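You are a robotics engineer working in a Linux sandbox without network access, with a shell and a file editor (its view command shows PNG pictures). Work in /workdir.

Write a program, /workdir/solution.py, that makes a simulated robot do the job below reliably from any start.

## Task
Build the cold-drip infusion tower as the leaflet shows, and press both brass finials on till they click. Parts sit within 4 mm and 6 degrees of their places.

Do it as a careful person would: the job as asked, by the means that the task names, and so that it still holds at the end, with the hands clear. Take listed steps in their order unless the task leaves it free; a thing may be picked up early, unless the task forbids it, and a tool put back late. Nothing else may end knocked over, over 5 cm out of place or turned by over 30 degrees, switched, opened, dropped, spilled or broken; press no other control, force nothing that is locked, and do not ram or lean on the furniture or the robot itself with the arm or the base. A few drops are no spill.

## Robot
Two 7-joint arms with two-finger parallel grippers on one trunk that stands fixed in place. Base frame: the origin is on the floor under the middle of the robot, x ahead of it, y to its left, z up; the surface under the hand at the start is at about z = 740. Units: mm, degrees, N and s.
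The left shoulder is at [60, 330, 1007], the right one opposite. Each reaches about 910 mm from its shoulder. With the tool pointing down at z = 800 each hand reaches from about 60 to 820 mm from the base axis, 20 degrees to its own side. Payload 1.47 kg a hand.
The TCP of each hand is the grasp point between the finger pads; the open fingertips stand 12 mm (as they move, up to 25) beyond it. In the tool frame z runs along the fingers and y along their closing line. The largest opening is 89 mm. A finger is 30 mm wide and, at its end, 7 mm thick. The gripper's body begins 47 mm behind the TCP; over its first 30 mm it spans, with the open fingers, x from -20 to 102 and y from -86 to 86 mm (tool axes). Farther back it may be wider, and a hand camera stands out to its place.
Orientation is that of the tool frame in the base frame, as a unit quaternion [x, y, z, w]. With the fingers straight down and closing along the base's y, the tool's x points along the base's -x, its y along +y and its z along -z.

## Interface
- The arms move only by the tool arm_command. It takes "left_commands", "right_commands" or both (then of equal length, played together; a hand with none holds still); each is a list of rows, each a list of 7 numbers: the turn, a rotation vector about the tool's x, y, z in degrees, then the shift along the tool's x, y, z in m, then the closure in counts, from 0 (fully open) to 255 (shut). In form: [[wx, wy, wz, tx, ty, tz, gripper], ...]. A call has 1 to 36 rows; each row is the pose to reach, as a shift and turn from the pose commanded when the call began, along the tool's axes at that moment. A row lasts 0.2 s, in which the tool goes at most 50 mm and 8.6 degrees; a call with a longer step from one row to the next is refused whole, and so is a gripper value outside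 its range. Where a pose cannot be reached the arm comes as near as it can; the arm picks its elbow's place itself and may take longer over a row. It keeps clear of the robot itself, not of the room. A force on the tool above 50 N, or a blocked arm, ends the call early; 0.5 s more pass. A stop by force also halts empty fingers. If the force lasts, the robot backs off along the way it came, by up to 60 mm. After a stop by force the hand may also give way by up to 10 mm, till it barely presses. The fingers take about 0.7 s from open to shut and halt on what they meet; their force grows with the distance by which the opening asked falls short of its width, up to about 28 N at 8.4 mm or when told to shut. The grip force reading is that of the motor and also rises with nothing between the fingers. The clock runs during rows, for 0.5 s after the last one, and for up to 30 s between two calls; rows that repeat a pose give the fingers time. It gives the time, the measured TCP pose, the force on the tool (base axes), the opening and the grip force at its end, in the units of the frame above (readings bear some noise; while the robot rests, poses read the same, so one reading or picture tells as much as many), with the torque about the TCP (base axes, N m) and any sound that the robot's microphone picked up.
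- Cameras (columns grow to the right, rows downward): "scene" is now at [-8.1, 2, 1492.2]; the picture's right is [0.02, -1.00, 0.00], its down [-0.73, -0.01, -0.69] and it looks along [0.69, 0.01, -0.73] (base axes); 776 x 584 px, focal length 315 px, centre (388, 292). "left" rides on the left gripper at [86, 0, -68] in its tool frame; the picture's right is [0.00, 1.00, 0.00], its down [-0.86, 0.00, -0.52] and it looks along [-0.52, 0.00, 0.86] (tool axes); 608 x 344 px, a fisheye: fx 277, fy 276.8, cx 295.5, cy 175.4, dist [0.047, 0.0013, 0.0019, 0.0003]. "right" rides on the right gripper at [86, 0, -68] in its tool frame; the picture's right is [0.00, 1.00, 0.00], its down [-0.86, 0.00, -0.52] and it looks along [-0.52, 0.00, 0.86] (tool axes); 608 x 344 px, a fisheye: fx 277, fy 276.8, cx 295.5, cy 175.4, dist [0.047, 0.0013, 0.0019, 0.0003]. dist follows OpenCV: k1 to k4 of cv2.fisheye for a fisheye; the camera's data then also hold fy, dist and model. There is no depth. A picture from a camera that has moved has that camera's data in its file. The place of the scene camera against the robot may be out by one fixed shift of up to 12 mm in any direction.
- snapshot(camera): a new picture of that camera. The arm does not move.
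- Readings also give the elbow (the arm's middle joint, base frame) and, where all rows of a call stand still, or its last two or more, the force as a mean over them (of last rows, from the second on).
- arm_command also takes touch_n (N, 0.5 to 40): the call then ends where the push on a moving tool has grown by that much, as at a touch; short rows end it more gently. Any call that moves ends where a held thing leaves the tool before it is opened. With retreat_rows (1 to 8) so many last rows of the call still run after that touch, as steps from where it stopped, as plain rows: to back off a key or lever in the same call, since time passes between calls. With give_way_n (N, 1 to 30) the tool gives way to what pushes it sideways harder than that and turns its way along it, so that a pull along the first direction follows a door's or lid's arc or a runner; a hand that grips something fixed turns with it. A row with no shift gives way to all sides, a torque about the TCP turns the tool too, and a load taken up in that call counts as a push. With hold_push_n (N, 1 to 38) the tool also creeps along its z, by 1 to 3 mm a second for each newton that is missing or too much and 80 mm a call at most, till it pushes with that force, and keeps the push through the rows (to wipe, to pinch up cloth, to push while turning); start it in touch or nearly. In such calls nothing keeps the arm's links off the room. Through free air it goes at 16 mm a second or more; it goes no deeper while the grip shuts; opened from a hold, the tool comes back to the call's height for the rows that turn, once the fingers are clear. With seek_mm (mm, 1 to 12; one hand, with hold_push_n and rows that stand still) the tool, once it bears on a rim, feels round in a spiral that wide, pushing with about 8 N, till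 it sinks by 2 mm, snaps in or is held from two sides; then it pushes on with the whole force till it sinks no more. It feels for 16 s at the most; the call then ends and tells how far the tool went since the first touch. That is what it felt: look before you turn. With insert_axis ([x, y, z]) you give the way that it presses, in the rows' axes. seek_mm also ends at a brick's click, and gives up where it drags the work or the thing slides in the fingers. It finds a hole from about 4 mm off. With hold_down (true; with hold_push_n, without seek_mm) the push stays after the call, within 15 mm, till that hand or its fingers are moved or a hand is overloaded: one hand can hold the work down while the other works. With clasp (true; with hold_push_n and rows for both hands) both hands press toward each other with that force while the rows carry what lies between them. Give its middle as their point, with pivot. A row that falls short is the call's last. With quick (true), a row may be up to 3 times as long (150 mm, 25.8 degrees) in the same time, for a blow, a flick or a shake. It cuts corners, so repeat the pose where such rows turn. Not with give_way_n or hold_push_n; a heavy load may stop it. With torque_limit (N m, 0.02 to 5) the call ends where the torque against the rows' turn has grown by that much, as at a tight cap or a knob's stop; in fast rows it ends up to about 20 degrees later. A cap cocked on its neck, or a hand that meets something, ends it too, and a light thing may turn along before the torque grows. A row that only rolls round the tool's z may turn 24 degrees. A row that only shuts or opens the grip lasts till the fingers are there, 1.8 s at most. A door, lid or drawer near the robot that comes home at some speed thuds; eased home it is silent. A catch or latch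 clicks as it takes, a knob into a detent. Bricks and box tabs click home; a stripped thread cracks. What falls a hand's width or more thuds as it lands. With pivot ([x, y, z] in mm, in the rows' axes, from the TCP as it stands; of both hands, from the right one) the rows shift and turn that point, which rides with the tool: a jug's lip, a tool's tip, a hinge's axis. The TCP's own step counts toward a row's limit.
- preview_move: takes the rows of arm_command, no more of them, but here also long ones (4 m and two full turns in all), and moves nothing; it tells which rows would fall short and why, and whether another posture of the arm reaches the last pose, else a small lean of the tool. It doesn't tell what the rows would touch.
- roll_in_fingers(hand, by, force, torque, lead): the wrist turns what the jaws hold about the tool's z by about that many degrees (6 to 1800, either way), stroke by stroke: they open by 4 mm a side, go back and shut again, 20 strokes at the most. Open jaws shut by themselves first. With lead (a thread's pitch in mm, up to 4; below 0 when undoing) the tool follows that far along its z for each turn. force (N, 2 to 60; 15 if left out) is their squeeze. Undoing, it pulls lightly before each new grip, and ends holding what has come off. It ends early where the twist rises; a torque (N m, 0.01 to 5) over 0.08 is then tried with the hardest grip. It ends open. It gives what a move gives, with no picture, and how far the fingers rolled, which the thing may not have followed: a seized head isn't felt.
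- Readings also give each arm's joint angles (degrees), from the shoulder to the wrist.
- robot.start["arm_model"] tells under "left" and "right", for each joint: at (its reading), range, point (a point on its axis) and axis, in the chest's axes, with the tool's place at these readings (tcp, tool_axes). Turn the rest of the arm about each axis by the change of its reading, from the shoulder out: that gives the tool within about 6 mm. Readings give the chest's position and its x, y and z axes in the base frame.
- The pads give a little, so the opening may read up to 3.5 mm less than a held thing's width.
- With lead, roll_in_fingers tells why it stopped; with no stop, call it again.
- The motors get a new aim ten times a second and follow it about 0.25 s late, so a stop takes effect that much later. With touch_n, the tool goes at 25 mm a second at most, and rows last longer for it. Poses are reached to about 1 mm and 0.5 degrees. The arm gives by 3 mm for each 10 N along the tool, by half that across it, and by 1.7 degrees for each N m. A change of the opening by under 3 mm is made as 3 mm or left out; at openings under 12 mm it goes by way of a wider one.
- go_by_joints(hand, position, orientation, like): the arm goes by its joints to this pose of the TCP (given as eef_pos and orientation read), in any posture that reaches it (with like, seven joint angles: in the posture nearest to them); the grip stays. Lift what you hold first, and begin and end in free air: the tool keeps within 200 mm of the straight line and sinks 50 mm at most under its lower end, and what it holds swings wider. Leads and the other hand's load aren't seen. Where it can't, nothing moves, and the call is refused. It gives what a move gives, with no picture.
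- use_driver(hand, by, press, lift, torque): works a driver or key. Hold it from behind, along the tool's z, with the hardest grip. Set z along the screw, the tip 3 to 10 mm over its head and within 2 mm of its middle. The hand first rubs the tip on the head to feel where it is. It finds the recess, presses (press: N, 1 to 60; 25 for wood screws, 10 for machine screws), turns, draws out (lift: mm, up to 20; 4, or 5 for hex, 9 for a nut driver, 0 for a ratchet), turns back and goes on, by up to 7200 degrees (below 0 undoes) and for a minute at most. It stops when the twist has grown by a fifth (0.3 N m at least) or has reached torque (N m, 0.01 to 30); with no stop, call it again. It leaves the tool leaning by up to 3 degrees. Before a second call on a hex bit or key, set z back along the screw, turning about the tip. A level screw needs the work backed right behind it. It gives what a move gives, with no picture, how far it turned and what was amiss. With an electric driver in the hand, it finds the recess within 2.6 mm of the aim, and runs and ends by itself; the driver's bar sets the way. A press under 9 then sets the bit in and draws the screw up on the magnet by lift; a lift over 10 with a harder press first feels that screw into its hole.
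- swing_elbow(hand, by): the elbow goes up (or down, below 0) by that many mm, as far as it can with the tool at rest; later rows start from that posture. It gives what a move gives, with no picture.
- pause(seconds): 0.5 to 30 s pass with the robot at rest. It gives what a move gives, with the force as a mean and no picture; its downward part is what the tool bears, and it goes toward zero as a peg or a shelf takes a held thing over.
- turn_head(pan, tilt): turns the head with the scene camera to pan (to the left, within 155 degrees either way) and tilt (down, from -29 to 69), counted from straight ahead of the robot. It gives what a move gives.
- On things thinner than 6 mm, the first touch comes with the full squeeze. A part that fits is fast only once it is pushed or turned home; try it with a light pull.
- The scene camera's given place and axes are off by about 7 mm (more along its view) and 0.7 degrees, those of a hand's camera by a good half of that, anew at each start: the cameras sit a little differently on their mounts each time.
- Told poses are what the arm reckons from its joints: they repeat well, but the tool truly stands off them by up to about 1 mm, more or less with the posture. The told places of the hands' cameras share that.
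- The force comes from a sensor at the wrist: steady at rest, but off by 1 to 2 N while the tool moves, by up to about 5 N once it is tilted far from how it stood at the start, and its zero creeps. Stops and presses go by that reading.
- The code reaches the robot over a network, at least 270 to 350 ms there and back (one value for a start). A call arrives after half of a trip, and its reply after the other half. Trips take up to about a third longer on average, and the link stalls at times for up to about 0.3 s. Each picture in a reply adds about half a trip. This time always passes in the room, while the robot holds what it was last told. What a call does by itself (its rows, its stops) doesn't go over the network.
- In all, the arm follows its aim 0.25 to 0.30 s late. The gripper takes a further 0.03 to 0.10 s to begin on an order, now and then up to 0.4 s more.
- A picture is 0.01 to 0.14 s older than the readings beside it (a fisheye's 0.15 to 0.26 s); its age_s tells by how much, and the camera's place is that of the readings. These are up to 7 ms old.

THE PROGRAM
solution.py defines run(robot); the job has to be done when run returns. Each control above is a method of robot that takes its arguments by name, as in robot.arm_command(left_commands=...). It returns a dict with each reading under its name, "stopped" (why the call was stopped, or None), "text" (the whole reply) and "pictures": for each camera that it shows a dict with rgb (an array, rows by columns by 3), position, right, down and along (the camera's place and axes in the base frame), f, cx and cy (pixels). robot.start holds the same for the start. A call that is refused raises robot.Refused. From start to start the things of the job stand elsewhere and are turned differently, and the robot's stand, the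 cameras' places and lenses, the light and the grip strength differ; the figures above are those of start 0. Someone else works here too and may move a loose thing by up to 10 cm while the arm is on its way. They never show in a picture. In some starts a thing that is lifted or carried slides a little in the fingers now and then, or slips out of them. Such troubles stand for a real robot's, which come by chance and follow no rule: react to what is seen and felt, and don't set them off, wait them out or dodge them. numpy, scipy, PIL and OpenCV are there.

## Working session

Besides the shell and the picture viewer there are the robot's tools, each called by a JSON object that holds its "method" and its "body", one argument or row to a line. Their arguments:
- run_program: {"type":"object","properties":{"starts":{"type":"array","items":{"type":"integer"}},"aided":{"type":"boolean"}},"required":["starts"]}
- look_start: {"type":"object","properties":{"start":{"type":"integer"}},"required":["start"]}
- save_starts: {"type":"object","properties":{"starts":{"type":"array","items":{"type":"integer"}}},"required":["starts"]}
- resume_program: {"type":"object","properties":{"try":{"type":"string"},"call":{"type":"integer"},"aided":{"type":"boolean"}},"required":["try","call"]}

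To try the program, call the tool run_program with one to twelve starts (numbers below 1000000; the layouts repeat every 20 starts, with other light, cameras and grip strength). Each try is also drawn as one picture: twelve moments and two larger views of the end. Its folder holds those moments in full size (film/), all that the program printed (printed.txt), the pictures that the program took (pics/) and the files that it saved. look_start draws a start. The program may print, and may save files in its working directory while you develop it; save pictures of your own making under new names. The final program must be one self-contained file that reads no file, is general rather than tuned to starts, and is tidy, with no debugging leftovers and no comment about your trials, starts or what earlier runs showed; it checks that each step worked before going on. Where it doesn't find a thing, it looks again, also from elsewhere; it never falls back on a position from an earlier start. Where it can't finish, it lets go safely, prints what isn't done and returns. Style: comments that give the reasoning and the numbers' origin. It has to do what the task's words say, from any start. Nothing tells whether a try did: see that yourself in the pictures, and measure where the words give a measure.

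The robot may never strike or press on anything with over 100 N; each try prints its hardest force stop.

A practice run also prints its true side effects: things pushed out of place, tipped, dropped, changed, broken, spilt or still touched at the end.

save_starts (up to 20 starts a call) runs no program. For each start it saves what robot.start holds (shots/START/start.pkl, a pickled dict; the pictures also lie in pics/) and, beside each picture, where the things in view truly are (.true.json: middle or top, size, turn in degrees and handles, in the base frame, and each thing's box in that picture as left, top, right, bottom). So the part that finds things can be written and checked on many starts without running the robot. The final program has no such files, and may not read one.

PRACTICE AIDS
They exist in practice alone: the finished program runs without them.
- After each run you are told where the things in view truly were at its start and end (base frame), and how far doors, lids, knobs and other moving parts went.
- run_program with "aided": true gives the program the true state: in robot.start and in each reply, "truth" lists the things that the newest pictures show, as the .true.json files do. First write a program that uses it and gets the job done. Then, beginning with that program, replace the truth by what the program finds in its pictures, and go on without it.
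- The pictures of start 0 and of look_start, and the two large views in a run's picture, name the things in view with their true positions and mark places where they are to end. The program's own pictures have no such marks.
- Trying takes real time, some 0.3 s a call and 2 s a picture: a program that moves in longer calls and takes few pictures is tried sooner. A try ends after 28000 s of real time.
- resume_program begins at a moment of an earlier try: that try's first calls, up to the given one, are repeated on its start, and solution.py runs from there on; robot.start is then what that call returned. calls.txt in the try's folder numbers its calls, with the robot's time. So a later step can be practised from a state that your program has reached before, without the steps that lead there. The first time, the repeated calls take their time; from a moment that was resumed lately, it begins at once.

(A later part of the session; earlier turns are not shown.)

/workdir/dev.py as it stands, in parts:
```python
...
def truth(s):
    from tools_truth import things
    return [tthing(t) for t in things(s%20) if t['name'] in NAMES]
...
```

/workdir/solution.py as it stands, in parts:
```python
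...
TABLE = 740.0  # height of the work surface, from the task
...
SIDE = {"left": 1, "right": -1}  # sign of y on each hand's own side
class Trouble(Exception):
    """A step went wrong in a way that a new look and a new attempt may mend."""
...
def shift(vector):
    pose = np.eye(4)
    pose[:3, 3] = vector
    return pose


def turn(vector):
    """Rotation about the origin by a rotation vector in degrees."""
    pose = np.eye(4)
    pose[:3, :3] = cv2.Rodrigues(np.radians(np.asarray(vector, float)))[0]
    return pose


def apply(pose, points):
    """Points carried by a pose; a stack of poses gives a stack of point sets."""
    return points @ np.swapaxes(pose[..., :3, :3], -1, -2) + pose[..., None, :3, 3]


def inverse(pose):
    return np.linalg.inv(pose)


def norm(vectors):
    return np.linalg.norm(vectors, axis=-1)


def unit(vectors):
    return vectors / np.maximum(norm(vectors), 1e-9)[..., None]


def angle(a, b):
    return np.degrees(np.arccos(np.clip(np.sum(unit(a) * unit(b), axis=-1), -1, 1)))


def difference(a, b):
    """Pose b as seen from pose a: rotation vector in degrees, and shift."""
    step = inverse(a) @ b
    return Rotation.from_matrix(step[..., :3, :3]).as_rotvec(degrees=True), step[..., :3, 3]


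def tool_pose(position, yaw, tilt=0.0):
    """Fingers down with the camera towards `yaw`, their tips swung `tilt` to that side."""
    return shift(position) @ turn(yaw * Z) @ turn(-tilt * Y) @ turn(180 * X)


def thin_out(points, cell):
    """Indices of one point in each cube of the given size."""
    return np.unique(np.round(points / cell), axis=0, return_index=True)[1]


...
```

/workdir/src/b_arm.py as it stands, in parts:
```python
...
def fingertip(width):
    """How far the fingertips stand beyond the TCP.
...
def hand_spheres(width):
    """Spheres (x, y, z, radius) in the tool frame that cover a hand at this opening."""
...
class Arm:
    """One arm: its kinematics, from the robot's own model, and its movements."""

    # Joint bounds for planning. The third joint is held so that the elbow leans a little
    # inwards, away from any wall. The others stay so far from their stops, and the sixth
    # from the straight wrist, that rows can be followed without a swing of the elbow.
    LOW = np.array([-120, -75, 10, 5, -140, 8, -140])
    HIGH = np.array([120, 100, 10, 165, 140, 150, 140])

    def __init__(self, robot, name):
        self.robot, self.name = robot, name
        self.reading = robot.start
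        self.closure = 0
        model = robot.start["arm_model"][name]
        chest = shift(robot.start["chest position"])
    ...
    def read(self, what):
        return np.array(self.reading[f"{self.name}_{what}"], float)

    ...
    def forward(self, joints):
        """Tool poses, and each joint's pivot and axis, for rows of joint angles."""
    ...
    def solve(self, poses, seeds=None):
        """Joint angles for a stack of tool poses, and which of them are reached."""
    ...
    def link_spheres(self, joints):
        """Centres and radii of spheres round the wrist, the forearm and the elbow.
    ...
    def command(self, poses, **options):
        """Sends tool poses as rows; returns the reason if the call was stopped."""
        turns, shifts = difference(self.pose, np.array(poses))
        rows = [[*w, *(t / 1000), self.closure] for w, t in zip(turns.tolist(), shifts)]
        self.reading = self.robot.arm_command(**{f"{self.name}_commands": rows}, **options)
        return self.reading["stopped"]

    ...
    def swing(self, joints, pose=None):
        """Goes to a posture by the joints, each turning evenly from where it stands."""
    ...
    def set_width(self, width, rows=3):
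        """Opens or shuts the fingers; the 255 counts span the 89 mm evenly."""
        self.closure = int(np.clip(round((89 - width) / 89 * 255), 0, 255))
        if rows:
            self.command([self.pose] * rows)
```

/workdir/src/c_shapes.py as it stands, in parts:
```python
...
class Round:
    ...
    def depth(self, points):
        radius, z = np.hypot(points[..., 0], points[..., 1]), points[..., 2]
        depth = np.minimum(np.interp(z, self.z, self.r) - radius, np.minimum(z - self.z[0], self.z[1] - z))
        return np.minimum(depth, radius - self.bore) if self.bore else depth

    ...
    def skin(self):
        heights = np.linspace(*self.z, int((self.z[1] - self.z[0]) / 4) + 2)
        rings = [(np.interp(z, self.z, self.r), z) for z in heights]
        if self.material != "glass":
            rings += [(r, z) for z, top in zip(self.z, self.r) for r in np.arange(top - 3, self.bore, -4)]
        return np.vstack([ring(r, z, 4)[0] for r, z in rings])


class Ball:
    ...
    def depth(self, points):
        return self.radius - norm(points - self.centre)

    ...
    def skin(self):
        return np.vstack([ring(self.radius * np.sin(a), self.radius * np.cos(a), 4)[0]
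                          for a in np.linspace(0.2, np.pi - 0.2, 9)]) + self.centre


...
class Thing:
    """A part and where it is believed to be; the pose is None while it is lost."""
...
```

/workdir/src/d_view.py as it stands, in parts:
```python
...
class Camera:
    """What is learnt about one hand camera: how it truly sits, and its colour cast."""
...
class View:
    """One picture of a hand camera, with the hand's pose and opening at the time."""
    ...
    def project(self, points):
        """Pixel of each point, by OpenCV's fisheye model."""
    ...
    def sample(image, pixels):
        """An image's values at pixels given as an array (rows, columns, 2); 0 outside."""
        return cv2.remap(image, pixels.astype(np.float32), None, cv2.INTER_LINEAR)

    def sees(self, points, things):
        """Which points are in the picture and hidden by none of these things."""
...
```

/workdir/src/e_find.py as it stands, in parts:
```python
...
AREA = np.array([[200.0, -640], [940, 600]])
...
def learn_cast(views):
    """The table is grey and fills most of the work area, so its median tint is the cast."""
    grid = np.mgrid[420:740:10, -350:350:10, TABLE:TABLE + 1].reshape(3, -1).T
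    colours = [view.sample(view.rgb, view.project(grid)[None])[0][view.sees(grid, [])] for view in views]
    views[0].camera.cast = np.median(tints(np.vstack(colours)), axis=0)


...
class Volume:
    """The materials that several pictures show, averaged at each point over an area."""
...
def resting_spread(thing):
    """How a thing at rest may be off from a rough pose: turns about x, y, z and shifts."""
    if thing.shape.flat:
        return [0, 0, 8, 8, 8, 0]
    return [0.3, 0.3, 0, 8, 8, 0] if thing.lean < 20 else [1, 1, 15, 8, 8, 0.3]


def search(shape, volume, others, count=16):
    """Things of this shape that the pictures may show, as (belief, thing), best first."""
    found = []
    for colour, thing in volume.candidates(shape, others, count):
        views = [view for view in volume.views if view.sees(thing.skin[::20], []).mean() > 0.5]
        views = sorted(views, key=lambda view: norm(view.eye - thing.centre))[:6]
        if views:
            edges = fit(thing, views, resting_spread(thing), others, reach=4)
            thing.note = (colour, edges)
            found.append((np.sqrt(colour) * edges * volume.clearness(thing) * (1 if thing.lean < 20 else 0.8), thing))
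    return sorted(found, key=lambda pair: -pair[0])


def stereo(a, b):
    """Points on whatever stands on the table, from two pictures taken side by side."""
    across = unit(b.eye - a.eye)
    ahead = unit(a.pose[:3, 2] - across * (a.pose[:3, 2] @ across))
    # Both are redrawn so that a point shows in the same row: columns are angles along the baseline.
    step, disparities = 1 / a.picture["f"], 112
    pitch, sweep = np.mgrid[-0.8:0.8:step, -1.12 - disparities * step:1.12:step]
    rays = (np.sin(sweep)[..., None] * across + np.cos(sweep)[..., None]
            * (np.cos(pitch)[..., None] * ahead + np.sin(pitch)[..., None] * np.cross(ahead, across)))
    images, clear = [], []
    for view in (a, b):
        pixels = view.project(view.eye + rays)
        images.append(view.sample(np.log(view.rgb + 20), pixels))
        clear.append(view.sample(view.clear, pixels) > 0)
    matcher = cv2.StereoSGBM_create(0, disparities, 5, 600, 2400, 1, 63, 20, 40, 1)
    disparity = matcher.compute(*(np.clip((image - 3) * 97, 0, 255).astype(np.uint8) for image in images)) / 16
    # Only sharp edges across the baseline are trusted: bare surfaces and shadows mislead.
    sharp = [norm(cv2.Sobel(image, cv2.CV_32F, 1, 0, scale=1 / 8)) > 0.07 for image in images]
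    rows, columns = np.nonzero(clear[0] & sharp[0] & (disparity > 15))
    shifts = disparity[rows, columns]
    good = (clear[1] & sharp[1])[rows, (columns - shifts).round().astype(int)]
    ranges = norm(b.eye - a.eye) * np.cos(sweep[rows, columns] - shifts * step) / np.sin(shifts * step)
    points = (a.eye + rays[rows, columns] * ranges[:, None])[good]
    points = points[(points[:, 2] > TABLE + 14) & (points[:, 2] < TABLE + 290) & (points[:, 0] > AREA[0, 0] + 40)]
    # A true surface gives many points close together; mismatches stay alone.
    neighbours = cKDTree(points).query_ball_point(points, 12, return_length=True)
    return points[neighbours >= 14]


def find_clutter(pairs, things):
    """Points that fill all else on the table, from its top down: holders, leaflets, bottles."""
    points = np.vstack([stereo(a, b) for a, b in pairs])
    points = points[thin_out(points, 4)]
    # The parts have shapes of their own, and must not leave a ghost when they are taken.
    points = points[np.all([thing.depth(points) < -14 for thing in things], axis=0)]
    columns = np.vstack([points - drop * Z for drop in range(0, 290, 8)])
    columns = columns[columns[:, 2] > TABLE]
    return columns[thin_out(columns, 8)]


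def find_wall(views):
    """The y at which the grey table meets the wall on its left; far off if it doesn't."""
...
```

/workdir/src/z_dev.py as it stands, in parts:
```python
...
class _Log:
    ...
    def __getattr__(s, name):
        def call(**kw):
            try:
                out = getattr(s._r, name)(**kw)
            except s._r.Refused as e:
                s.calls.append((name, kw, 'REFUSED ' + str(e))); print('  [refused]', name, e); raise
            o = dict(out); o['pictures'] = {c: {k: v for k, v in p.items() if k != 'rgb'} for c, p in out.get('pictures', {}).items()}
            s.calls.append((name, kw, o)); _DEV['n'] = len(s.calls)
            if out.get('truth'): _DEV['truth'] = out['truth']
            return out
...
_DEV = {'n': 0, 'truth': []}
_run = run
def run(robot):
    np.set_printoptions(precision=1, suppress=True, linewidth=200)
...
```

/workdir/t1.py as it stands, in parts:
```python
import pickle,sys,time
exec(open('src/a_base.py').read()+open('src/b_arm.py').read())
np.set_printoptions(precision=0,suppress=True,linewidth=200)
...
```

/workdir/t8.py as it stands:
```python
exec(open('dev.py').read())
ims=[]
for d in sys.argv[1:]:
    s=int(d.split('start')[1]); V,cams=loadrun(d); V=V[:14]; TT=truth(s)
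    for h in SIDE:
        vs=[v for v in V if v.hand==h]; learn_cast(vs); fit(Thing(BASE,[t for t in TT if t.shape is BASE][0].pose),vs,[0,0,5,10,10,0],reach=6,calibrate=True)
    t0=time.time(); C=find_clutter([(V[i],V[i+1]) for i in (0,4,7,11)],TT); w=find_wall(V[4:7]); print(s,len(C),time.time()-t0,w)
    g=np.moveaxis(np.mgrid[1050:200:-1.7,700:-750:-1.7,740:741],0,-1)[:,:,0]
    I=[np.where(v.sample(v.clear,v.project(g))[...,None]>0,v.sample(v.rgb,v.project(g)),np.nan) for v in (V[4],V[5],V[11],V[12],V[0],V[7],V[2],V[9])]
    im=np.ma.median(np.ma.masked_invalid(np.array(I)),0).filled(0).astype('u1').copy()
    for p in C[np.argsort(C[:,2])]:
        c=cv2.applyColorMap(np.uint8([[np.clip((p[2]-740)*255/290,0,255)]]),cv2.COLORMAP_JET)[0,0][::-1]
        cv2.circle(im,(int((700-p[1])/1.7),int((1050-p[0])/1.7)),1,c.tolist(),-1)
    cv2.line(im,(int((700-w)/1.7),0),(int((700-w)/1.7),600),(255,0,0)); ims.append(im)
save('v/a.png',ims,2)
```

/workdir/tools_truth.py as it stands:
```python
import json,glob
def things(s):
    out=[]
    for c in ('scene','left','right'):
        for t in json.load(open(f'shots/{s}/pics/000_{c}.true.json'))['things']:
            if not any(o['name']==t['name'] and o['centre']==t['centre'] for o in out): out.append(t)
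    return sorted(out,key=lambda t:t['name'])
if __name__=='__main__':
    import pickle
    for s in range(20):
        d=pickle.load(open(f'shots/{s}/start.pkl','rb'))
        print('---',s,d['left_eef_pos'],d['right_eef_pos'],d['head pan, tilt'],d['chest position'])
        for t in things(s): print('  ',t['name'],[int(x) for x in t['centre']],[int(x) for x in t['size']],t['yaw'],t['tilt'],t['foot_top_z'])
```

View /workdir/v/a.png

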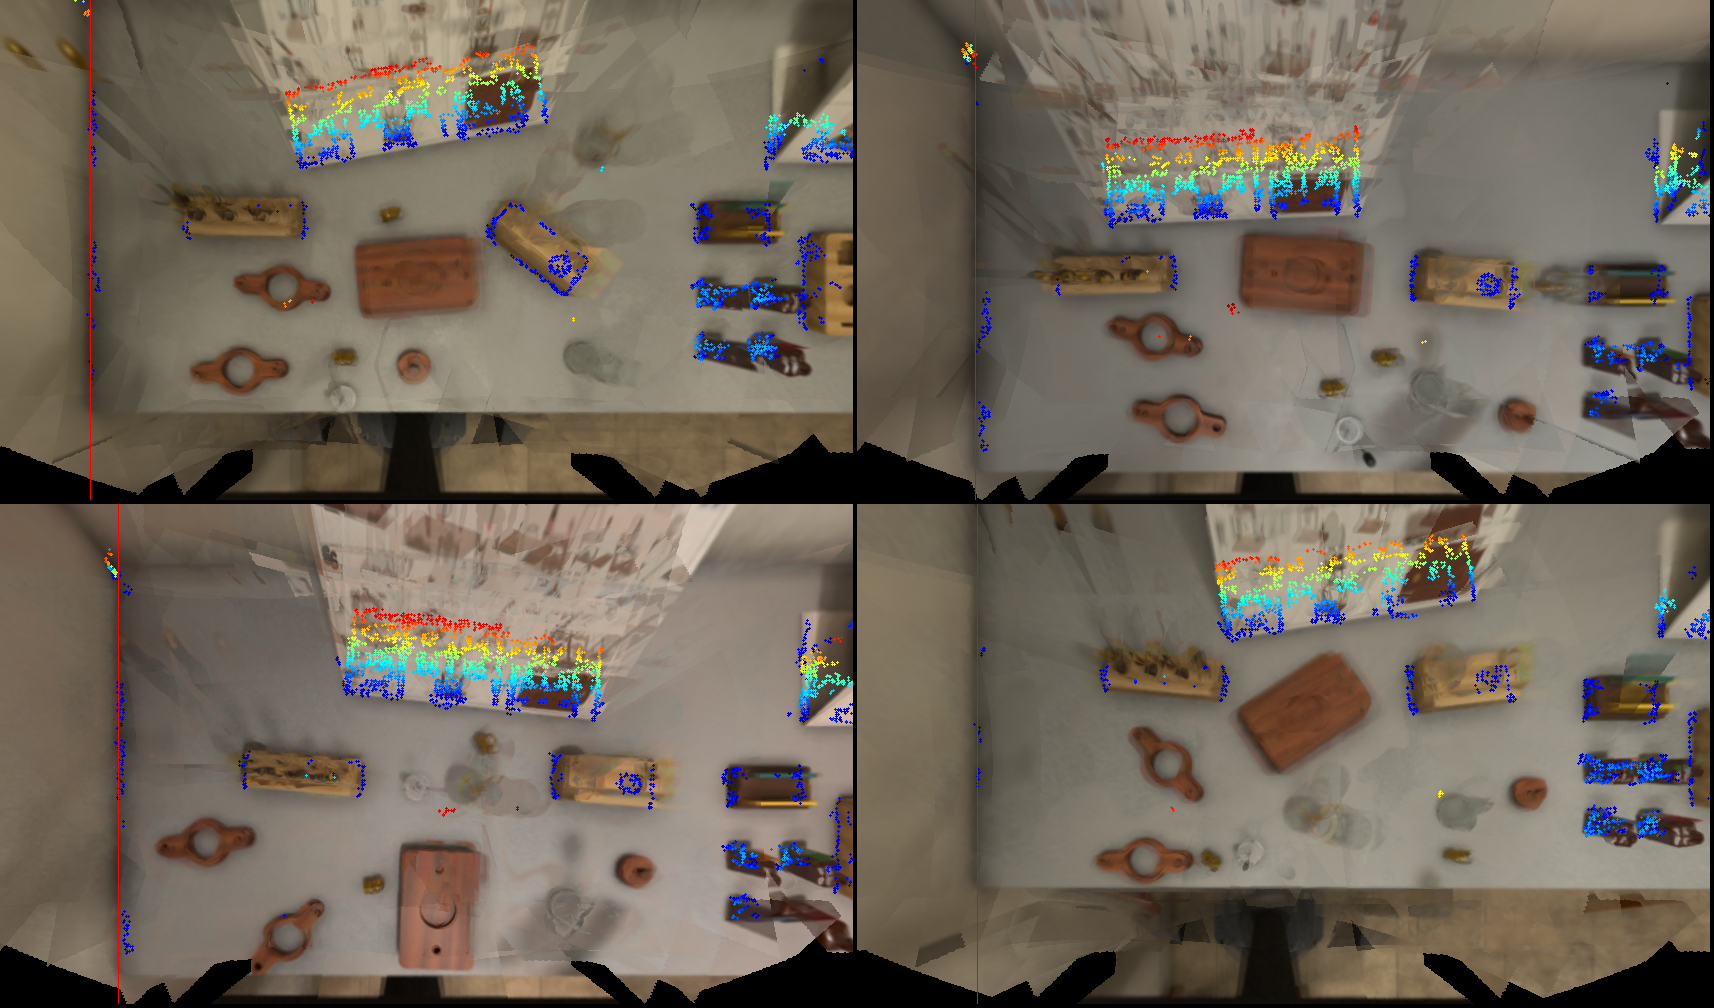

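```bash
cd /workdir
python3 - <<'E'
s=open('src/e_find.py').read()
s=s.replace("np.mgrid[-0.8:0.8:step,","np.mgrid[-1.1:1.1:step,")
a=s.index("    points = points[(points[:, 2] > TABLE + 14)"); b=s.index("    columns = np.vstack")
s=s[:a]+'''    return points[(points[:, 2] > TABLE + 14) & (points[:, 2] < TABLE + 290) & (points[:, 0] > AREA[0, 0] + 40)]


def find_clutter(pairs, views, things):
    """Points that fill all else on the table, from its top down: holders, leaflets, bottles."""
    points = np.vstack([stereo(a, b) for a, b in pairs])
    points = points[thin_out(points, 3)]
    # The parts have shapes of their own, and must not leave a ghost when they are taken.
    points = points[np.all([thing.depth(points) < -14 for thing in things], axis=0)]
    # A mismatch hangs in the air: from other sides, bare table shows in its place.
    seen, busy = 0, 0
    for view in views:
        contrast = cv2.morphologyEx(np.log(view.rgb + 20), cv2.MORPH_GRADIENT, np.ones((5, 5))).max(2)
        visible = view.sees(points, [])
        seen, busy = seen + visible, busy + visible * (view.sample(contrast, view.project(points)[None])[0] > 0.15)
    points = points[(busy >= 0.85 * seen) & (seen > 2)]
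    points = points[cKDTree(points).query_ball_point(points, 15, return_length=True) >= 6]
'''+s[b:]
s=s.replace("thing.note = (colour, edges)","thing.note = (colour, edges)  # dev")
open('src/e_find.py','w').write(s)
s=open('src/b_arm.py').read()
s=s.replace("[-120, -75, 10, 5, -140, 8, -140]","[-120, -75, 10, 38, -140, 8, -140]").replace("""stops, and the sixth
    # from the straight wrist, that rows""","""stops, and from the
    # straight elbow and wrist, that rows""")
open('src/b_arm.py','w').write(s)
E
sed -i 's/(0,4,7,11)\],TT)/(0,4,7,11)],V,TT)/' t8.py
cat >> t8.py <<'E'
E
sed -i 's/print(s,len(C),time.time()-t0,w)/print(s,len(C),time.time()-t0,w,C[(C[:,2]>835)\&(C[:,0]<660)\&(C[:,1]>-600)][:,:2].round(-1).tolist()[::8])/' t8.py && python3 t8.py runs/013_start{21,35,36,37}
cat > src/f_plan.py <<'E'

# ------------------------------------------------------------------ planning

ROOMY = 25.0  # clearance that a move through free air should have, and beyond which none is measured
BACK_OFF = 60.0  # how far behind a grasp, along the fingers, the hand stops to look


class Room:
    """All that one arm must keep clear of."""

    def __init__(self, arm, other, points, wall):
        self.arm, self.wall, self.tree = arm, wall, cKDTree(points)
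        self.other = self.bulk(other, other.joints)

    @staticmethod
    def bulk(arm, joints):
        """Centres and radii of the spheres of an arm's links, with a few for its whole hand."""
        centres, radii = arm.link_spheres(joints)
        hand = apply(arm.forward(joints)[0], np.array([[0, 0, -20.0], [40, 0, -90], [0, 0, -170]]))
        return np.concatenate([centres, hand], 1), np.append(radii, [70, 85, 60])

    def gaps(self, centres, radii):
        """The least gap between each set of spheres and the things, or the wall."""
        gaps = np.minimum(self.wall - centres[..., 1] - radii, ROOMY)
        for group in (radii < 12, radii >= 12):
            if group.any():
                far = self.tree.query(centres[:, group], distance_upper_bound=radii[group].max() + ROOMY)[0]
                gaps[:, group] = np.minimum(gaps[:, group], far - radii[group])
        return gaps.min(1)

    def hand_gaps(self, poses, spheres):
        """Clearance at each tool pose. Only fingers may come close to the table."""
        centres, radii = apply(poses, spheres[:, :3]), spheres[:, 3]
        return np.minimum(self.gaps(centres, radii), (centres[..., 2] - radii - TABLE)[:, radii >= 12].min(1))

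    def arm_gaps(self, joints):
        """Clearance of the links at each posture. The robot wants 30 mm more between its arms."""
        centres, radii = self.bulk(self.arm, joints)
        apart = norm(centres[:, :, None] - self.other[0]) - radii[:, None] - self.other[1] - 30
        centres, radii = self.arm.link_spheres(joints)
        return np.min([self.gaps(centres, radii), apart.min((1, 2)), (centres[..., 2] - radii - TABLE).min(1)], axis=0)

    def route(self, goal, spheres):
        """Postures that lead to the goal posture, with these spheres riding on the tool."""
        arm = self.arm
        ends = np.array([arm.joints, goal])
        poses = arm.forward(ends)[0]

        def gaps(joints):
            tools = arm.forward(joints)[0]
            lowest = (apply(tools, spheres[:, :3])[..., 2] - spheres[:, 3]).min(1) - TABLE
            return np.min([self.hand_gaps(tools, spheres), self.arm_gaps(joints), lowest], axis=0), tools[:, :3, 3]

        def shortfall(a, b):
            joints = np.linspace(a, b, int(abs(a - b).max() / 1.5) + 3)
            found, points = gaps(joints)
            # The ends may be tight, but the way has to open out from them.
            wanted = np.min(end_gaps - 2 + 0.2 * norm(points[:, None] - poses[:, :3, 3]), axis=1)
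            # go_by_joints looks for another way if the tool would bow out or dip too far.
            bow = norm(np.cross(points - points[0], unit(points[-1] - points[0]))).max() - 170
            dip = points[[0, -1], 2].min() - points[:, 2].min() - 35
            return max(np.max(np.minimum(wanted, ROOMY - 5) - found), bow, dip, 0)

        # Stops on the way: each end and the middle, raised and drawn in towards the shoulder.
        end_gaps, stops = gaps(ends)[0], [[], [], []]
        for near, joints in zip(stops, [ends[0], ends.mean(0), ends[1]]):
            pose = arm.forward(joints)[0][0]
            inward = unit((arm.pivots[0] - pose[:3, 3]) * [1, 1, 0])
            moves = [(40, 0), (90, 0), (160, 0), (30, 70), (110, 90), (220, 60), (320, 80)]
            near += list(arm.solve(np.array([shift(up * Z + back * inward) @ pose for up, back in moves]), joints)[0])
        ways = [(), *[(stop,) for near in stops for stop in near], *itertools.product(stops[0], stops[2])]
        ways += [(a, stops[1][k], b) for a, b in itertools.product(stops[0][1::2], stops[2][1::2]) for k in (2, 5)]
        known, best = {}, (np.inf, None)
        for way in sorted(ways, key=lambda way: np.sum(abs(np.diff([ends[0], *way, goal], axis=0)).max(1) + 30)):
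            worst = 0
            for leg in itertools.pairwise([ends[0], *way, goal]):
                key = np.array(leg).tobytes()
                if key not in known:
                    known[key] = shortfall(*leg)
                worst = max(worst, known[key])
                if worst >= best[0]:
                    break
            best = min(best, (worst, [*way, goal]), key=lambda pair: pair[0])
            if worst == 0:
                break
        print("    route", arm.name, len(best[1]), "short", round(best[0], 1), "ends", end_gaps) if best[0] or len(best[1]) > 1 else 0  # dev
        if best[0] > 10:
            raise Trouble(f"the {arm.name} arm has no clear way")
        return best[1]


class Hold:
    """How a kind of part is held.

    The pads close on `width` at `height` above its foot, `depth` from the fingertips,
    and the fingers stay above `ledge`, where it is wider or sits in something.
    """

    def __init__(self, width, height, depth, ledge):
        self.width, self.height, self.depth, self.ledge = width, height, depth, ledge
        self.approach, self.release = min(width + 20, 89), min(width + 10, 89)

    def grasp(self, pose, yaw, tilt):
        """The tool's pose in the part's own frame, for a part that rests at `pose`."""
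        tip = fingertip(self.width)
        grasp = tool_pose(self.height * Z, yaw, tilt) @ shift((self.depth - tip) * Z)
        corners = apply(grasp, np.array([[15, 0, tip], [-15, 0, tip]]))
        grasp = shift(max(self.ledge - corners[:, 2].min(), 0) * Z) @ grasp
        corners = apply(pose @ grasp, np.array([[15, 0, tip], [-15, 0, tip]]))
        return shift(max(TABLE + 2.5 - corners[:, 2].min(), 0) * pose[2, :3]) @ grasp


HOLDS = {
    FLASK: Hold(56, 24, 12, 10), LONG_POST: Hold(22, 131, 18, 30), SHORT_POST: Hold(22, 62, 18, 20),
    SHELF: Hold(76, 6, 4, 2.5), CHAMBER: Hold(52, 88, 10, 78), FILTER: Hold(14, 83, 6, 77),
    FINIAL: Hold(22, 20, 10, 3), RESERVOIR: Hold(51, 72, 14, 55), LID: Hold(19, 23, 9, 14)}


def grasp_angles(thing):
    """The (yaw, tilt) pairs, in the part's own frame, that are worth trying."""
    if thing.shape.flat:
        # Across the ring, no farther round than keeps the fingers off the shelf's arms.
        return [(end + yaw, tilt) for end in (0, 180) for yaw in (0, 15, -15, 30, -30) for tilt in (0, 15, 30, -15, -30)]
    if thing.lean < 20:
        return [(yaw, tilt) for yaw in range(0, 360, 15) for tilt in (0, 10, 20, 30, 42, -15, -30)]
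    # A part that lies is taken from its head's side, with the jaws closing level.
    down = np.degrees(np.arctan2(-thing.pose[2, 1], -thing.pose[2, 0]))
    return [(down + 90 - 90 * side, side * tilt) for side in (1, -1) for tilt in range(30, 91, 10)]


def strain(joints):
    """A cost for postures near the planning bounds, where corrections have little play."""
    margin = np.delete(np.minimum(joints - Arm.LOW, Arm.HIGH - joints), 2, axis=-1)
    return np.sum(np.maximum(20 - margin, 0), axis=-1)


def rate_moves(room, chains, width):
    """Postures and costs for chains of tool poses that are joined by straight moves.

    The cost is infinite for a chain that is out of reach or would touch something.
    """
    arm, spheres = room.arm, hand_spheres(width)
    joints, fine = arm.solve(chains[:, 0])
    postures, gaps = [joints], np.full(len(chains), ROOMY)
    for before, after in itertools.pairwise(np.swapaxes(chains, 0, 1)):
        joints = postures[-1].copy()
        if fine.any():
            joints[fine], reached = arm.solve(after[fine], joints[fine])
            fine[fine] = reached & (abs(joints - postures[-1])[fine].max(1) < 35)
        for share in (0, 0.25, 0.5, 0.75, 1) if fine.any() else ():
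            gaps[fine] = np.minimum(gaps[fine], room.hand_gaps(before[fine] + share * (after - before)[fine], spheres))
        postures.append(joints)
    for joints in postures if fine.any() else ():
        gaps[fine] = np.minimum(gaps[fine], room.arm_gaps(joints[fine]) - 5)
    cost = strain(np.array(postures)).max(0) + 300 / np.maximum(gaps, 1)
    return np.stack(postures, 1), np.where(fine & (gaps > 2), cost, np.inf)

E
cat > src/g_job.py <<'E'

# ------------------------------------------------------------------ the job

class Seat:
    """Where one part belongs: its foot's height above the table, on these parts of the tower.

    `entry` is the height at which its foot first meets them, and `along` its distance
    from the tower's middle along the base.
    """

    def __init__(self, shape, height, entry, along=0.0, on=()):
        self.shape, self.height, self.entry, self.along, self.on = shape, height, entry, along, on
        self.part = None

    def pose(self, base):
        pose = base.pose @ shift([self.along, 0, self.height])
        if self.on:
            # It goes where the tops of the parts under it truly are.
            tops = np.array([apply(seat.part.pose, seat.shape.height * Z)[0] for seat in self.on])
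            pose[:2, 3] = tops[:, :2].mean(0)
            if len(tops) == 2:
                line = (tops[1] - tops[0]) @ pose[:3, :3]
                pose = pose @ turn(np.degrees(np.arctan(line[1] / line[0])) * Z)
        return pose


def leaflet():
    """The leaflet's steps 2 to 11; step 1 is the base, which lies ready."""
    flask = Seat(FLASK, 20, 26)
    long_posts = [Seat(LONG_POST, 10, 26, along) for along in (POST_PITCH, -POST_PITCH)]
    lower = Seat(SHELF, 148, 175, on=long_posts)
    chamber = Seat(CHAMBER, 90, 160, on=[lower])
    strainer = Seat(FILTER, 107, 186, on=[chamber])
    short_posts = [Seat(SHORT_POST, 160, 175, on=[post]) for post in long_posts]
    upper = Seat(SHELF, 229, 255, on=short_posts)
    finials = [Seat(FINIAL, 241, 255, on=[post]) for post in short_posts]
    reservoir = Seat(RESERVOIR, 195, 241, on=[upper])
    lid = Seat(LID, 278, 284, on=[reservoir])
    return [flask, *long_posts, lower, chamber, strainer, *short_posts, upper, *finials, reservoir, lid]


def survey_poses(side):
    """Tool poses that look over the table from above all that stands on it.

    The first two and the last three are 80 mm apart, for stereo. They face many ways,
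    which is what shows how the camera sits.
    """
    return [tool_pose([400, 70 * side, 1090], -170 * side, -12), tool_pose([400, -10 * side, 1090], -170 * side, -12),
            tool_pose([560, 60 * side, 1080], -90 * side, 10), tool_pose([520, 120 * side, 1080], 50 * side),
            *(tool_pose([x, y * side, 1070], 0, 30) for x, y in ((560, 220), (560, 300), (480, 300)))]


def rest_pose(side):
    """Out of the other arm's way, and clear of the tower."""
    return tool_pose([310, 330 * side, 1140], 0, 15)


class Builder:
    def __init__(self, robot):
        self.robot = robot
        self.arms = {name: Arm(robot, name) for name in SIDE}
        self.cameras = {name: Camera() for name in SIDE}
        self.seats = leaflet()
        self.base, self.loose = None, []
        self.clutter, self.wall = np.empty((0, 3)), np.inf
        self.held = None  # the part in the fingers, its pose in the tool frame, and the arm

    # ---- what is where

    def tower(self):
        return [self.base] + [seat.part for seat in self.seats if seat.part]

    def things(self, *but):
        return [thing for thing in self.tower() + self.loose if thing.pose is not None and thing not in but]

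    def other(self, arm):
        return next(other for other in self.arms.values() if other is not arm)

    def room(self, arm, *but):
        points = np.vstack([self.clutter, *(thing.skin for thing in self.things(*but))])
        return Room(arm, self.other(arm), points, self.wall)

    def look(self, arm):
        picture = self.robot.snapshot(camera=arm.name)["pictures"][arm.name]
        return View(picture, self.cameras[arm.name], arm.pose, arm.width)

    def survey(self):
        """Finds the base, calibrates both cameras on it, and maps the table."""
        def go(arm, pose):
            arm.swing(arm.solve(pose[None])[0][0], pose)

        go(self.arms["right"], rest_pose(-1))
        views = {}
        for name, arm in self.arms.items():
            views[name] = []
            for pose in survey_poses(SIDE[name]):
                go(arm, pose)
                views[name].append(self.look(arm))
            go(arm, rest_pose(SIDE[name]))
            learn_cast(views[name])
        everything = views["left"] + views["right"]
        self.base = search(BASE, Volume(everything), [], 3)[0][1]
        for own in views.values():
            fit(self.base, own, [0, 0, 5, 10, 10, 0], reach=6, calibrate=True)
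        volume = Volume(everything)
        # The plainest to see come first, and rule out false matches of the rest.
        for shape in (SHELF, LONG_POST, SHORT_POST, LID, FINIAL, FILTER, CHAMBER, RESERVOIR, FLASK):
            found = search(shape, volume, self.things())
            for _ in range(sum(seat.shape is shape for seat in self.seats)):
                found = [pair for pair in found if not any(map(pair[1].overlaps, self.things()))]
                self.loose.append(found[0][1] if found else Thing(shape))
                print("  survey", shape.name, [round(b, 2) for b, _ in found[:2]], dev_err(self.loose[-1]))  # dev
        pairs = [(own[a], own[b]) for own in views.values() for a, b in ((0, 1), (4, 5), (5, 6))]
        self.clutter = find_clutter(pairs, everything, self.things())
        self.wall = find_wall(views["left"][4:]) - 4

    # ---- moving

    def travel(self, arm, joints, pose=None):
        """Goes through free air to a posture, with whatever the hand holds."""
        spheres, but = hand_spheres(arm.width), []
        if self.held:
            part, grip, _ = self.held
            load = apply(grip, part.shape.skin[thin_out(part.shape.skin, 10)])
            spheres, but = np.vstack([spheres, np.column_stack([load, np.full(len(load), 2)])]), [part]
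        *stops, _ = self.room(arm, *but).route(joints, spheres)
        for stop in stops:
            arm.swing(stop)
        arm.swing(joints, pose)

    def rest(self, arm):
        pose = rest_pose(SIDE[arm.name])
        if norm(arm.pose[:3, 3] - pose[:3, 3]) > 20:
            self.travel(arm, arm.solve(pose[None])[0][0], pose)

    # ---- choosing a grasp

    @staticmethod
    def pick_chain(tool):
        """Tool poses to look from, to grasp at, and to lift to."""
        return [tool @ shift(-BACK_OFF * Z), tool, shift(45 * Z) @ tool]

    @staticmethod
    def place_chain(seat, target, grip):
        """Tool poses to look from, to enter from, to let go at, and to draw back to."""
        tool = target @ inverse(grip)
        over = shift((seat.entry - seat.height + 5) * Z) @ tool
        # From a little way back the part does not hide its seat from the camera.
        back = np.cross(tool[:3, 1], Z)
        return [shift(18 * Z + 30 * unit(back)) @ over, over, tool, tool @ shift(-BACK_OFF * Z)]

    def plan_place(self, room, seat, grips):
        """For each pose of the part in the tool: the best cost, seat pose and first posture."""
        spins = (0, 180) if seat.shape.flat else range(0, 360, 15)
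        targets = [seat.pose(self.base) @ turn(spin * Z) for spin in spins]
        chains = np.array([self.place_chain(seat, target, grip) for grip in grips for target in targets])
        postures, costs = rate_moves(room, chains, HOLDS[seat.shape].release)
        costs = costs + 0.1 * abs(postures[:, 0, [4, 6]]).sum(1)
        best = costs.reshape(len(grips), -1).argmin(1)
        rows = best + len(targets) * np.arange(len(grips))
        return [(costs[row], spins[k], postures[row, 0]) for row, k in zip(rows, best)]

    def plan_pick(self, seat, part, arm):
        """The best (cost, yaw, tilt, first posture) for this arm to bring the part to the seat."""
        hold, angles = HOLDS[part.shape], grasp_angles(part)
        grasps = np.array([hold.grasp(part.pose, *pair) for pair in angles])
        room = self.room(arm, part)
        other = self.other(arm)
        room.other = room.bulk(other, other.solve(rest_pose(SIDE[other.name])[None])[0])
        postures, costs = rate_moves(room, np.array([self.pick_chain(part.pose @ grasp) for grasp in grasps]), hold.approach)
        spheres = hand_spheres(hold.approach)
        costs[(part.shape.depth(apply(grasps, spheres[:, :3])) + spheres[:, 3]).max(1) > 0] = np.inf
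        plans, placing = [], {}
        for (yaw, tilt), grasp, cost, posture in zip(angles, grasps, costs, postures[:, 0]):
            if np.isfinite(cost):
                key = (yaw if part.shape.flat else 0, tilt)
                if key not in placing:
                    placing[key] = self.plan_place(room, seat, [inverse(grasp)])[0][0]
                # Upright hands grip best; a camera under the hand sees its seat too flatly.
                lean = angle((part.pose @ grasp)[:3, 2], -Z) + abs(tilt) + (20 if tilt < 0 else 0)
                plans.append((cost + placing[key] + 0.4 * lean + 0.1 * abs(posture[[4, 6]]).sum(), yaw, tilt, posture))
        return min(plans, key=lambda plan: plan[0], default=(np.inf,))

    # ---- one part

    def pick(self, seat):
        options = [(self.plan_pick(seat, part, arm), part, arm)
                   for part in self.loose if part.shape is seat.shape for arm in self.arms.values()]
        (cost, *plan), part, arm = min(options, key=lambda option: option[0][0])
        print("PICK", part.shape.name, arm.name, [round(o[0][0]) if o[0][0] < 1e9 else None for o in options], plan[:2] and (round(plan[0]), plan[1], plan[2].round()))  # dev
        if not np.isfinite(cost):
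            raise Trouble(f"no grasp brings the {part.shape.name} to its place")
        yaw, tilt, posture = plan
        hold = HOLDS[part.shape]
        grasp = hold.grasp(part.pose, yaw, tilt)
        self.rest(self.other(arm))
        arm.set_width(hold.approach)
        self.travel(arm, posture, self.pick_chain(part.pose @ grasp)[0])
        for final in (False, True):
            view = self.look(arm)
            before = part.centre  # dev
            share = fit(part, [view], resting_spread(part), self.things(part), reach=6)
            print("   look", round(share, 2), "moved", part.centre - before, dev_err(part))  # dev
            if not final:
                stopped = arm.line(part.pose @ grasp, step=5, touch_n=5)
                if stopped:
                    raise Trouble(f"the hand was {stopped}")
        arm.set_width(0)
        print("   grip", arm.width, np.concatenate(difference(part.pose @ grasp, arm.pose)))  # dev
        if abs(arm.width - hold.width) > 4:
            raise Trouble(f"the fingers did not close on the {part.shape.name}")
        # The jaws centre the part between them and square it to their pads.
        grip = inverse(arm.pose) @ part.pose
        pivot = apply(grip, hold.height * Z)[0]
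        square = turn(np.degrees(np.cross(grip[:3, 2], grip[:3, 2] * [1, 0, 1])))
        self.held = part, shift(pivot * [1, 0, 1]) @ square @ shift(-pivot) @ grip, arm
        stopped = arm.line(self.pick_chain(arm.pose)[2], step=10)
        if stopped:
            raise Trouble(f"the hand was {stopped}")

    def measure_held(self, view):
        """Finds how the part sits in the fingers: it can slide along the pads and swing between them."""
        part, grip, arm = self.held
        part.pose = view.tool @ grip
        frame = view.tool @ shift(apply(grip, HOLDS[part.shape].height * Z)[0])
        before = dev_err(part)  # dev
        share = fit(part, [view], [0.3, 3, 1 if part.shape.flat else 0.3, 1.5, 0.3, 1.5], frame=frame, reach=6)
        print("   held", round(share, 2), np.concatenate(difference(frame, part.pose @ inverse(grip) @ inverse(view.tool) @ frame)), "before", before, "after", dev_err(part))  # dev
        self.held = part, inverse(view.tool) @ part.pose, arm

    def measure_tower(self, view, seat):
        """Follows the base with all that stands on it, then the parts that carry this seat."""
        tower = self.tower()
        before = self.base.pose
        share = fit(self.base, [view], [0, 0, 1, 1.5, 1.5, 0], self.things(self.base), reach=3)
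        for thing in tower[1:]:
            thing.pose = self.base.pose @ inverse(before) @ thing.pose
        print("   base", round(share, 2), dev_err(self.base))  # dev
        for under in seat.on:
            part = under.part
            spread = [0, 0, 1, 1.5, 1.5, 0] if part.shape.flat else [1, 1, 0, 0.7, 0.7, 0]
            share = fit(part, [view], spread, self.things(part), frame=shift(part.pose[:3, 3]), reach=4)
            print("   on", part.shape.name, round(share, 2), dev_err(part))  # dev

    def place(self, seat):
        part, grip, arm = self.held
        cost, spin, posture = self.plan_place(self.room(arm, part), seat, [grip])[0]
        print("PLACE", round(cost), spin, posture.round())  # dev

        def chain():
            return self.place_chain(seat, seat.pose(self.base) @ turn(spin * Z), self.held[1])

        self.travel(arm, posture, chain()[0])
        view = self.look(arm)
        self.measure_held(view)
        self.measure_tower(view, seat)
        _, over, seated, _ = chain()
        arm.line(over, step=10)
        print("   over", (arm.pose @ self.held[1] - over @ self.held[1])[:3, 3])  # dev
        self.look(arm)  # dev
        stopped = arm.line(shift(-5 * Z) @ seated, step=2.5, touch_n=5)
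        short = arm.pose[2, 3] - seated[2, 3]
        print("   down short", round(short, 1), bool(stopped), arm.read("force"), arm.width, dev_text(arm))  # dev
        if seat.shape is FINIAL:
            for force in (12, 22, 35):
                stopped = arm.line(shift(-12 * Z) @ arm.pose, step=1, touch_n=force)
                print("   press", force, round(arm.pose[2, 3] - seated[2, 3], 1), bool(stopped), arm.read("force"), arm.width, dev_text(arm))  # dev
        elif short > 4:
            arm.command([arm.pose] * 3, hold_push_n=8, seek_mm=4, insert_axis=(-arm.pose[2, :3]).tolist())
            print("   seek", (arm.pose - seated)[:3, 3], arm.read("force"), dev_text(arm))  # dev
        arm.set_width(HOLDS[part.shape].release)
        self.held = None
        part.pose = seat.pose(self.base)
        self.loose.remove(part)
        seat.part = part
        arm.line(arm.pose @ shift(-BACK_OFF * Z), step=12)
        view = self.look(arm)
        share = fit(part, [view], [1, 1, 1, 1, 1, 1], self.things(part), reach=5)
        print("   set", round(share, 2), np.concatenate(difference(seat.pose(self.base), part.pose)), "fit", dev_err(part), end=" ")  # dev
        part.pose = seat.pose(self.base)
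        print("seat", dev_err(part))  # dev


def run(robot):
    builder = Builder(robot)
    builder.survey()
    for seat in builder.seats:
        builder.pick(seat)
        builder.place(seat)
    for arm in builder.arms.values():
        builder.rest(arm)
E
python3 - <<'E'
s=open('src/z_dev.py').read()
s=s.replace("if out.get('truth'): _DEV['truth'] = out['truth']","""for t in out.get('truth') or []: _DEV['truth'].append(dict(t, n=len(s.calls)))""")
s=s.replace("_run = run\n",'''_NAMES = {'base': 'tower base', 'finial': 'brass finial'}
def dev_err(th):
    """estimate minus truth (newest picture that shows such a thing near)"""
    if th.pose is None: return 'LOST'
    c = [t for t in _DEV['truth'] if t['name'] == _NAMES.get(th.shape.name, th.shape.name)]
    if not c: return ''
    near = [t for t in c if norm(th.centre - t['centre']) < 30]
    t = max(near, key=lambda t: t['n']) if near else min(c, key=lambda t: norm(th.centre - t['centre']))
    s = f"err{(th.centre - t['centre']).round(1)} lean {th.lean:.1f}/{t['tilt']}"
    if th.shape.flat: s += f" dyaw {(np.degrees(np.arctan2(th.pose[1, 0], th.pose[0, 0])) - t['yaw'] + 90) % 180 - 90:.1f}"
    return s + ('' if t['n'] >= _DEV['n'] - 1 else ' (old)')
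def dev_text(arm):
    return [l for l in arm.reading['text'].split('\\n') if not l.startswith(('left_', 'right_', 'chest', 'head', 'clock', 'stops so', 'left joints', 'right joints')) and 'changed by as much' not in l]
_run = run
''')
open('src/z_dev.py','w').write(s)
E
cat > mk.sh <<'E'
#!/bin/bash
# mk.sh -> dev build ; mk.sh final -> clean build
cd /workdir
if [ "$1" = final ]; then cat src/[a-y]_*.py | grep -v '# dev$' | cat -s > solution.py
else cat src/[a-z]_*.py > solution.py; fi
python3 -m py_compile solution.py && wc -l solution.py
E
chmod +x mk.sh && ./mk.sh
cat > t9.py <<'E'
exec(open('dev.py').read())
# offline planning test on all layouts from the truth
class Fake:
    def __init__(s,n): s.start=pickle.load(open(f'shots/{n}/start.pkl','rb'))
from tools_truth import things as TH
for n in (map(int,sys.argv[1:]) if len(sys.argv)>1 else range(20)):
    b=Builder(Fake(n)); TT=truth(n); b.base=[t for t in TT if t.shape is BASE][0]; b.loose=[t for t in TT if t.shape is not BASE]; b.wall=max(494,max(t.skin[:,1].max() for t in TT)+50); t0=time.time(); out=[]
    C=[]
    for t in TH(n):
        if t['name']=='infusion tower leaflet':
            g=np.mgrid[-210:211:10,-140:141:10].reshape(2,-1).T; C.append(apply(shift(t['centre'])@turn(t['yaw']*Z),np.column_stack([g[:,0],g[:,1]*.42,g[:,1]*.95])))
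    if C: b.clutter=np.vstack(C)
    for seat in b.seats:
        o=[(b.plan_pick(seat,p,a),p,a) for p in b.loose if p.shape is seat.shape for a in b.arms.values()]
        if not o: out.append('?'); p=Thing(seat.shape)
        else:
            (c,*pl),p,a=min(o,key=lambda x:x[0][0]); out.append(f'{a.name[0]}{c:.0f}/{pl[1]}' if pl else 'FAIL'); b.loose.remove(p)
        p.pose=seat.pose(b.base); seat.part=p
    print(n,round(time.time()-t0),' '.join(out))
E
python3 t9.py
```

```text
21 16157 1.2815687656402588 546.0 [[540.0, -590.0]]
35 14971 1.0789318084716797 498.0 []
36 16573 1.1908600330352783 498.0 []
37 13143 1.184436321258545 496.0 []
1248 solution.py
0 14 r56/0 l37/0 l32/0 r43/0 r48/0 r114/10 l44/10 l32/0 l64/15 r133/60 l135/60 l70/20 r51/0
1 15 r59/0 l38/0 l41/0 l38/0 r48/0 r112/10 l46/10 l32/0 l49/0 r132/-90 r158/-40 r50/10 r64/10
2 16 r59/0 l37/0 l31/0 r43/0 r48/0 l106/20 l37/0 l32/0 r56/15 l133/-60 l155/60 r40/0 r51/0
3 17 l56/0 l38/0 l31/0 l40/0 r48/0 l114/10 l38/0 l32/0 l46/0 r135/-90 r150/-90 r83/30 l57/10
4 16 r56/0 l48/0 l70/20 l39/0 r55/10 l123/30 l38/0 l31/0 r51/15 l131/60 r150/70 r60/20 l53/0
5 15 r56/0 l38/0 l31/0 r33/0 r48/0 l113/10 r32/0 l31/0 r50/15 r148/90 r246/-50 r58/0 r67/0
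6 11 r57/0 l53/10 l57/10 l45/0 r49/0 r107/20 l47/10 l37/0 l39/0 r133/60 l153/-90 l68/20 l63/20
7 14 r58/0 l75/30 l39/10 r53/15 r55/10 l116/20 l67/30 l40/10 l71/15 l147/70 l128/-40 r60/20 r75/20
8 15 r56/0 l36/0 l32/0 l40/0 r49/0 r120/-30 l35/0 l31/0 r43/0 r156/80 r161/-90 r44/0 r61/10
9 14 r56/0 l38/0 l32/0 r43/0 r48/0 r118/-15 l37/0 l32/0 l54/0 r136/60 r142/60 r41/0 r51/0
10 12 r56/0 l38/0 l31/0 l45/0 l48/0 r113/10 l36/0 l31/0 r87/30 l146/-90 FAIL r39/0 l59/10
11 13 l56/0 l39/0 l61/-15 l36/0 r54/10 l113/10 l37/0 l32/0 l45/0 r134/60 l153/60 r51/10 l52/0
12 13 r55/0 l37/0 l31/0 r45/0 r48/0 l113/10 r32/0 l31/0 r60/15 FAIL FAIL r81/-15 l71/20
13 14 r56/0 l59/10 l53/10 r36/0 r55/10 l112/20 l46/10 l40/10 l53/0 r137/60 FAIL l109/42 r70/10
14 16 r57/0 l38/0 l32/0 l36/0 r49/0 r113/10 l37/0 l31/0 l49/0 r136/60 l138/-50 l39/0 r63/0
15 20 r71/0 l37/0 l39/10 r35/0 r48/0 l112/10 l36/0 l39/10 r35/0 l134/-90 r133/60 r94/50 r79/0
16 14 r74/0 l38/0 l31/0 l41/0 r48/0 l111/20 r35/0 l31/0 r56/15 r142/-90 FAIL r39/0 r57/0
17 15 r56/0 l78/30 l41/10 r53/15 r55/10 r114/10 l71/30 l40/10 r55/15 r135/60 r135/-90 r67/10 r75/20
18 13 r57/0 l38/0 l41/10 r36/0 r47/0 l107/20 l37/0 l51/20 l55/15 r149/60 FAIL r39/0 r51/0
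19 16 r58/0 l38/0 l41/0 l56/0 r48/0 l110/20 l38/0 l32/0 l64/0 r132/60 l142/-90 r42/0 r52/0
```

```bash
cd /workdir
ls src; ./mk.sh
```

```text
a_base.py
b_arm.py
c_shapes.py
d_view.py
e_find.py
f_plan.py
g_job.py
z_dev.py
1248 solution.py
```

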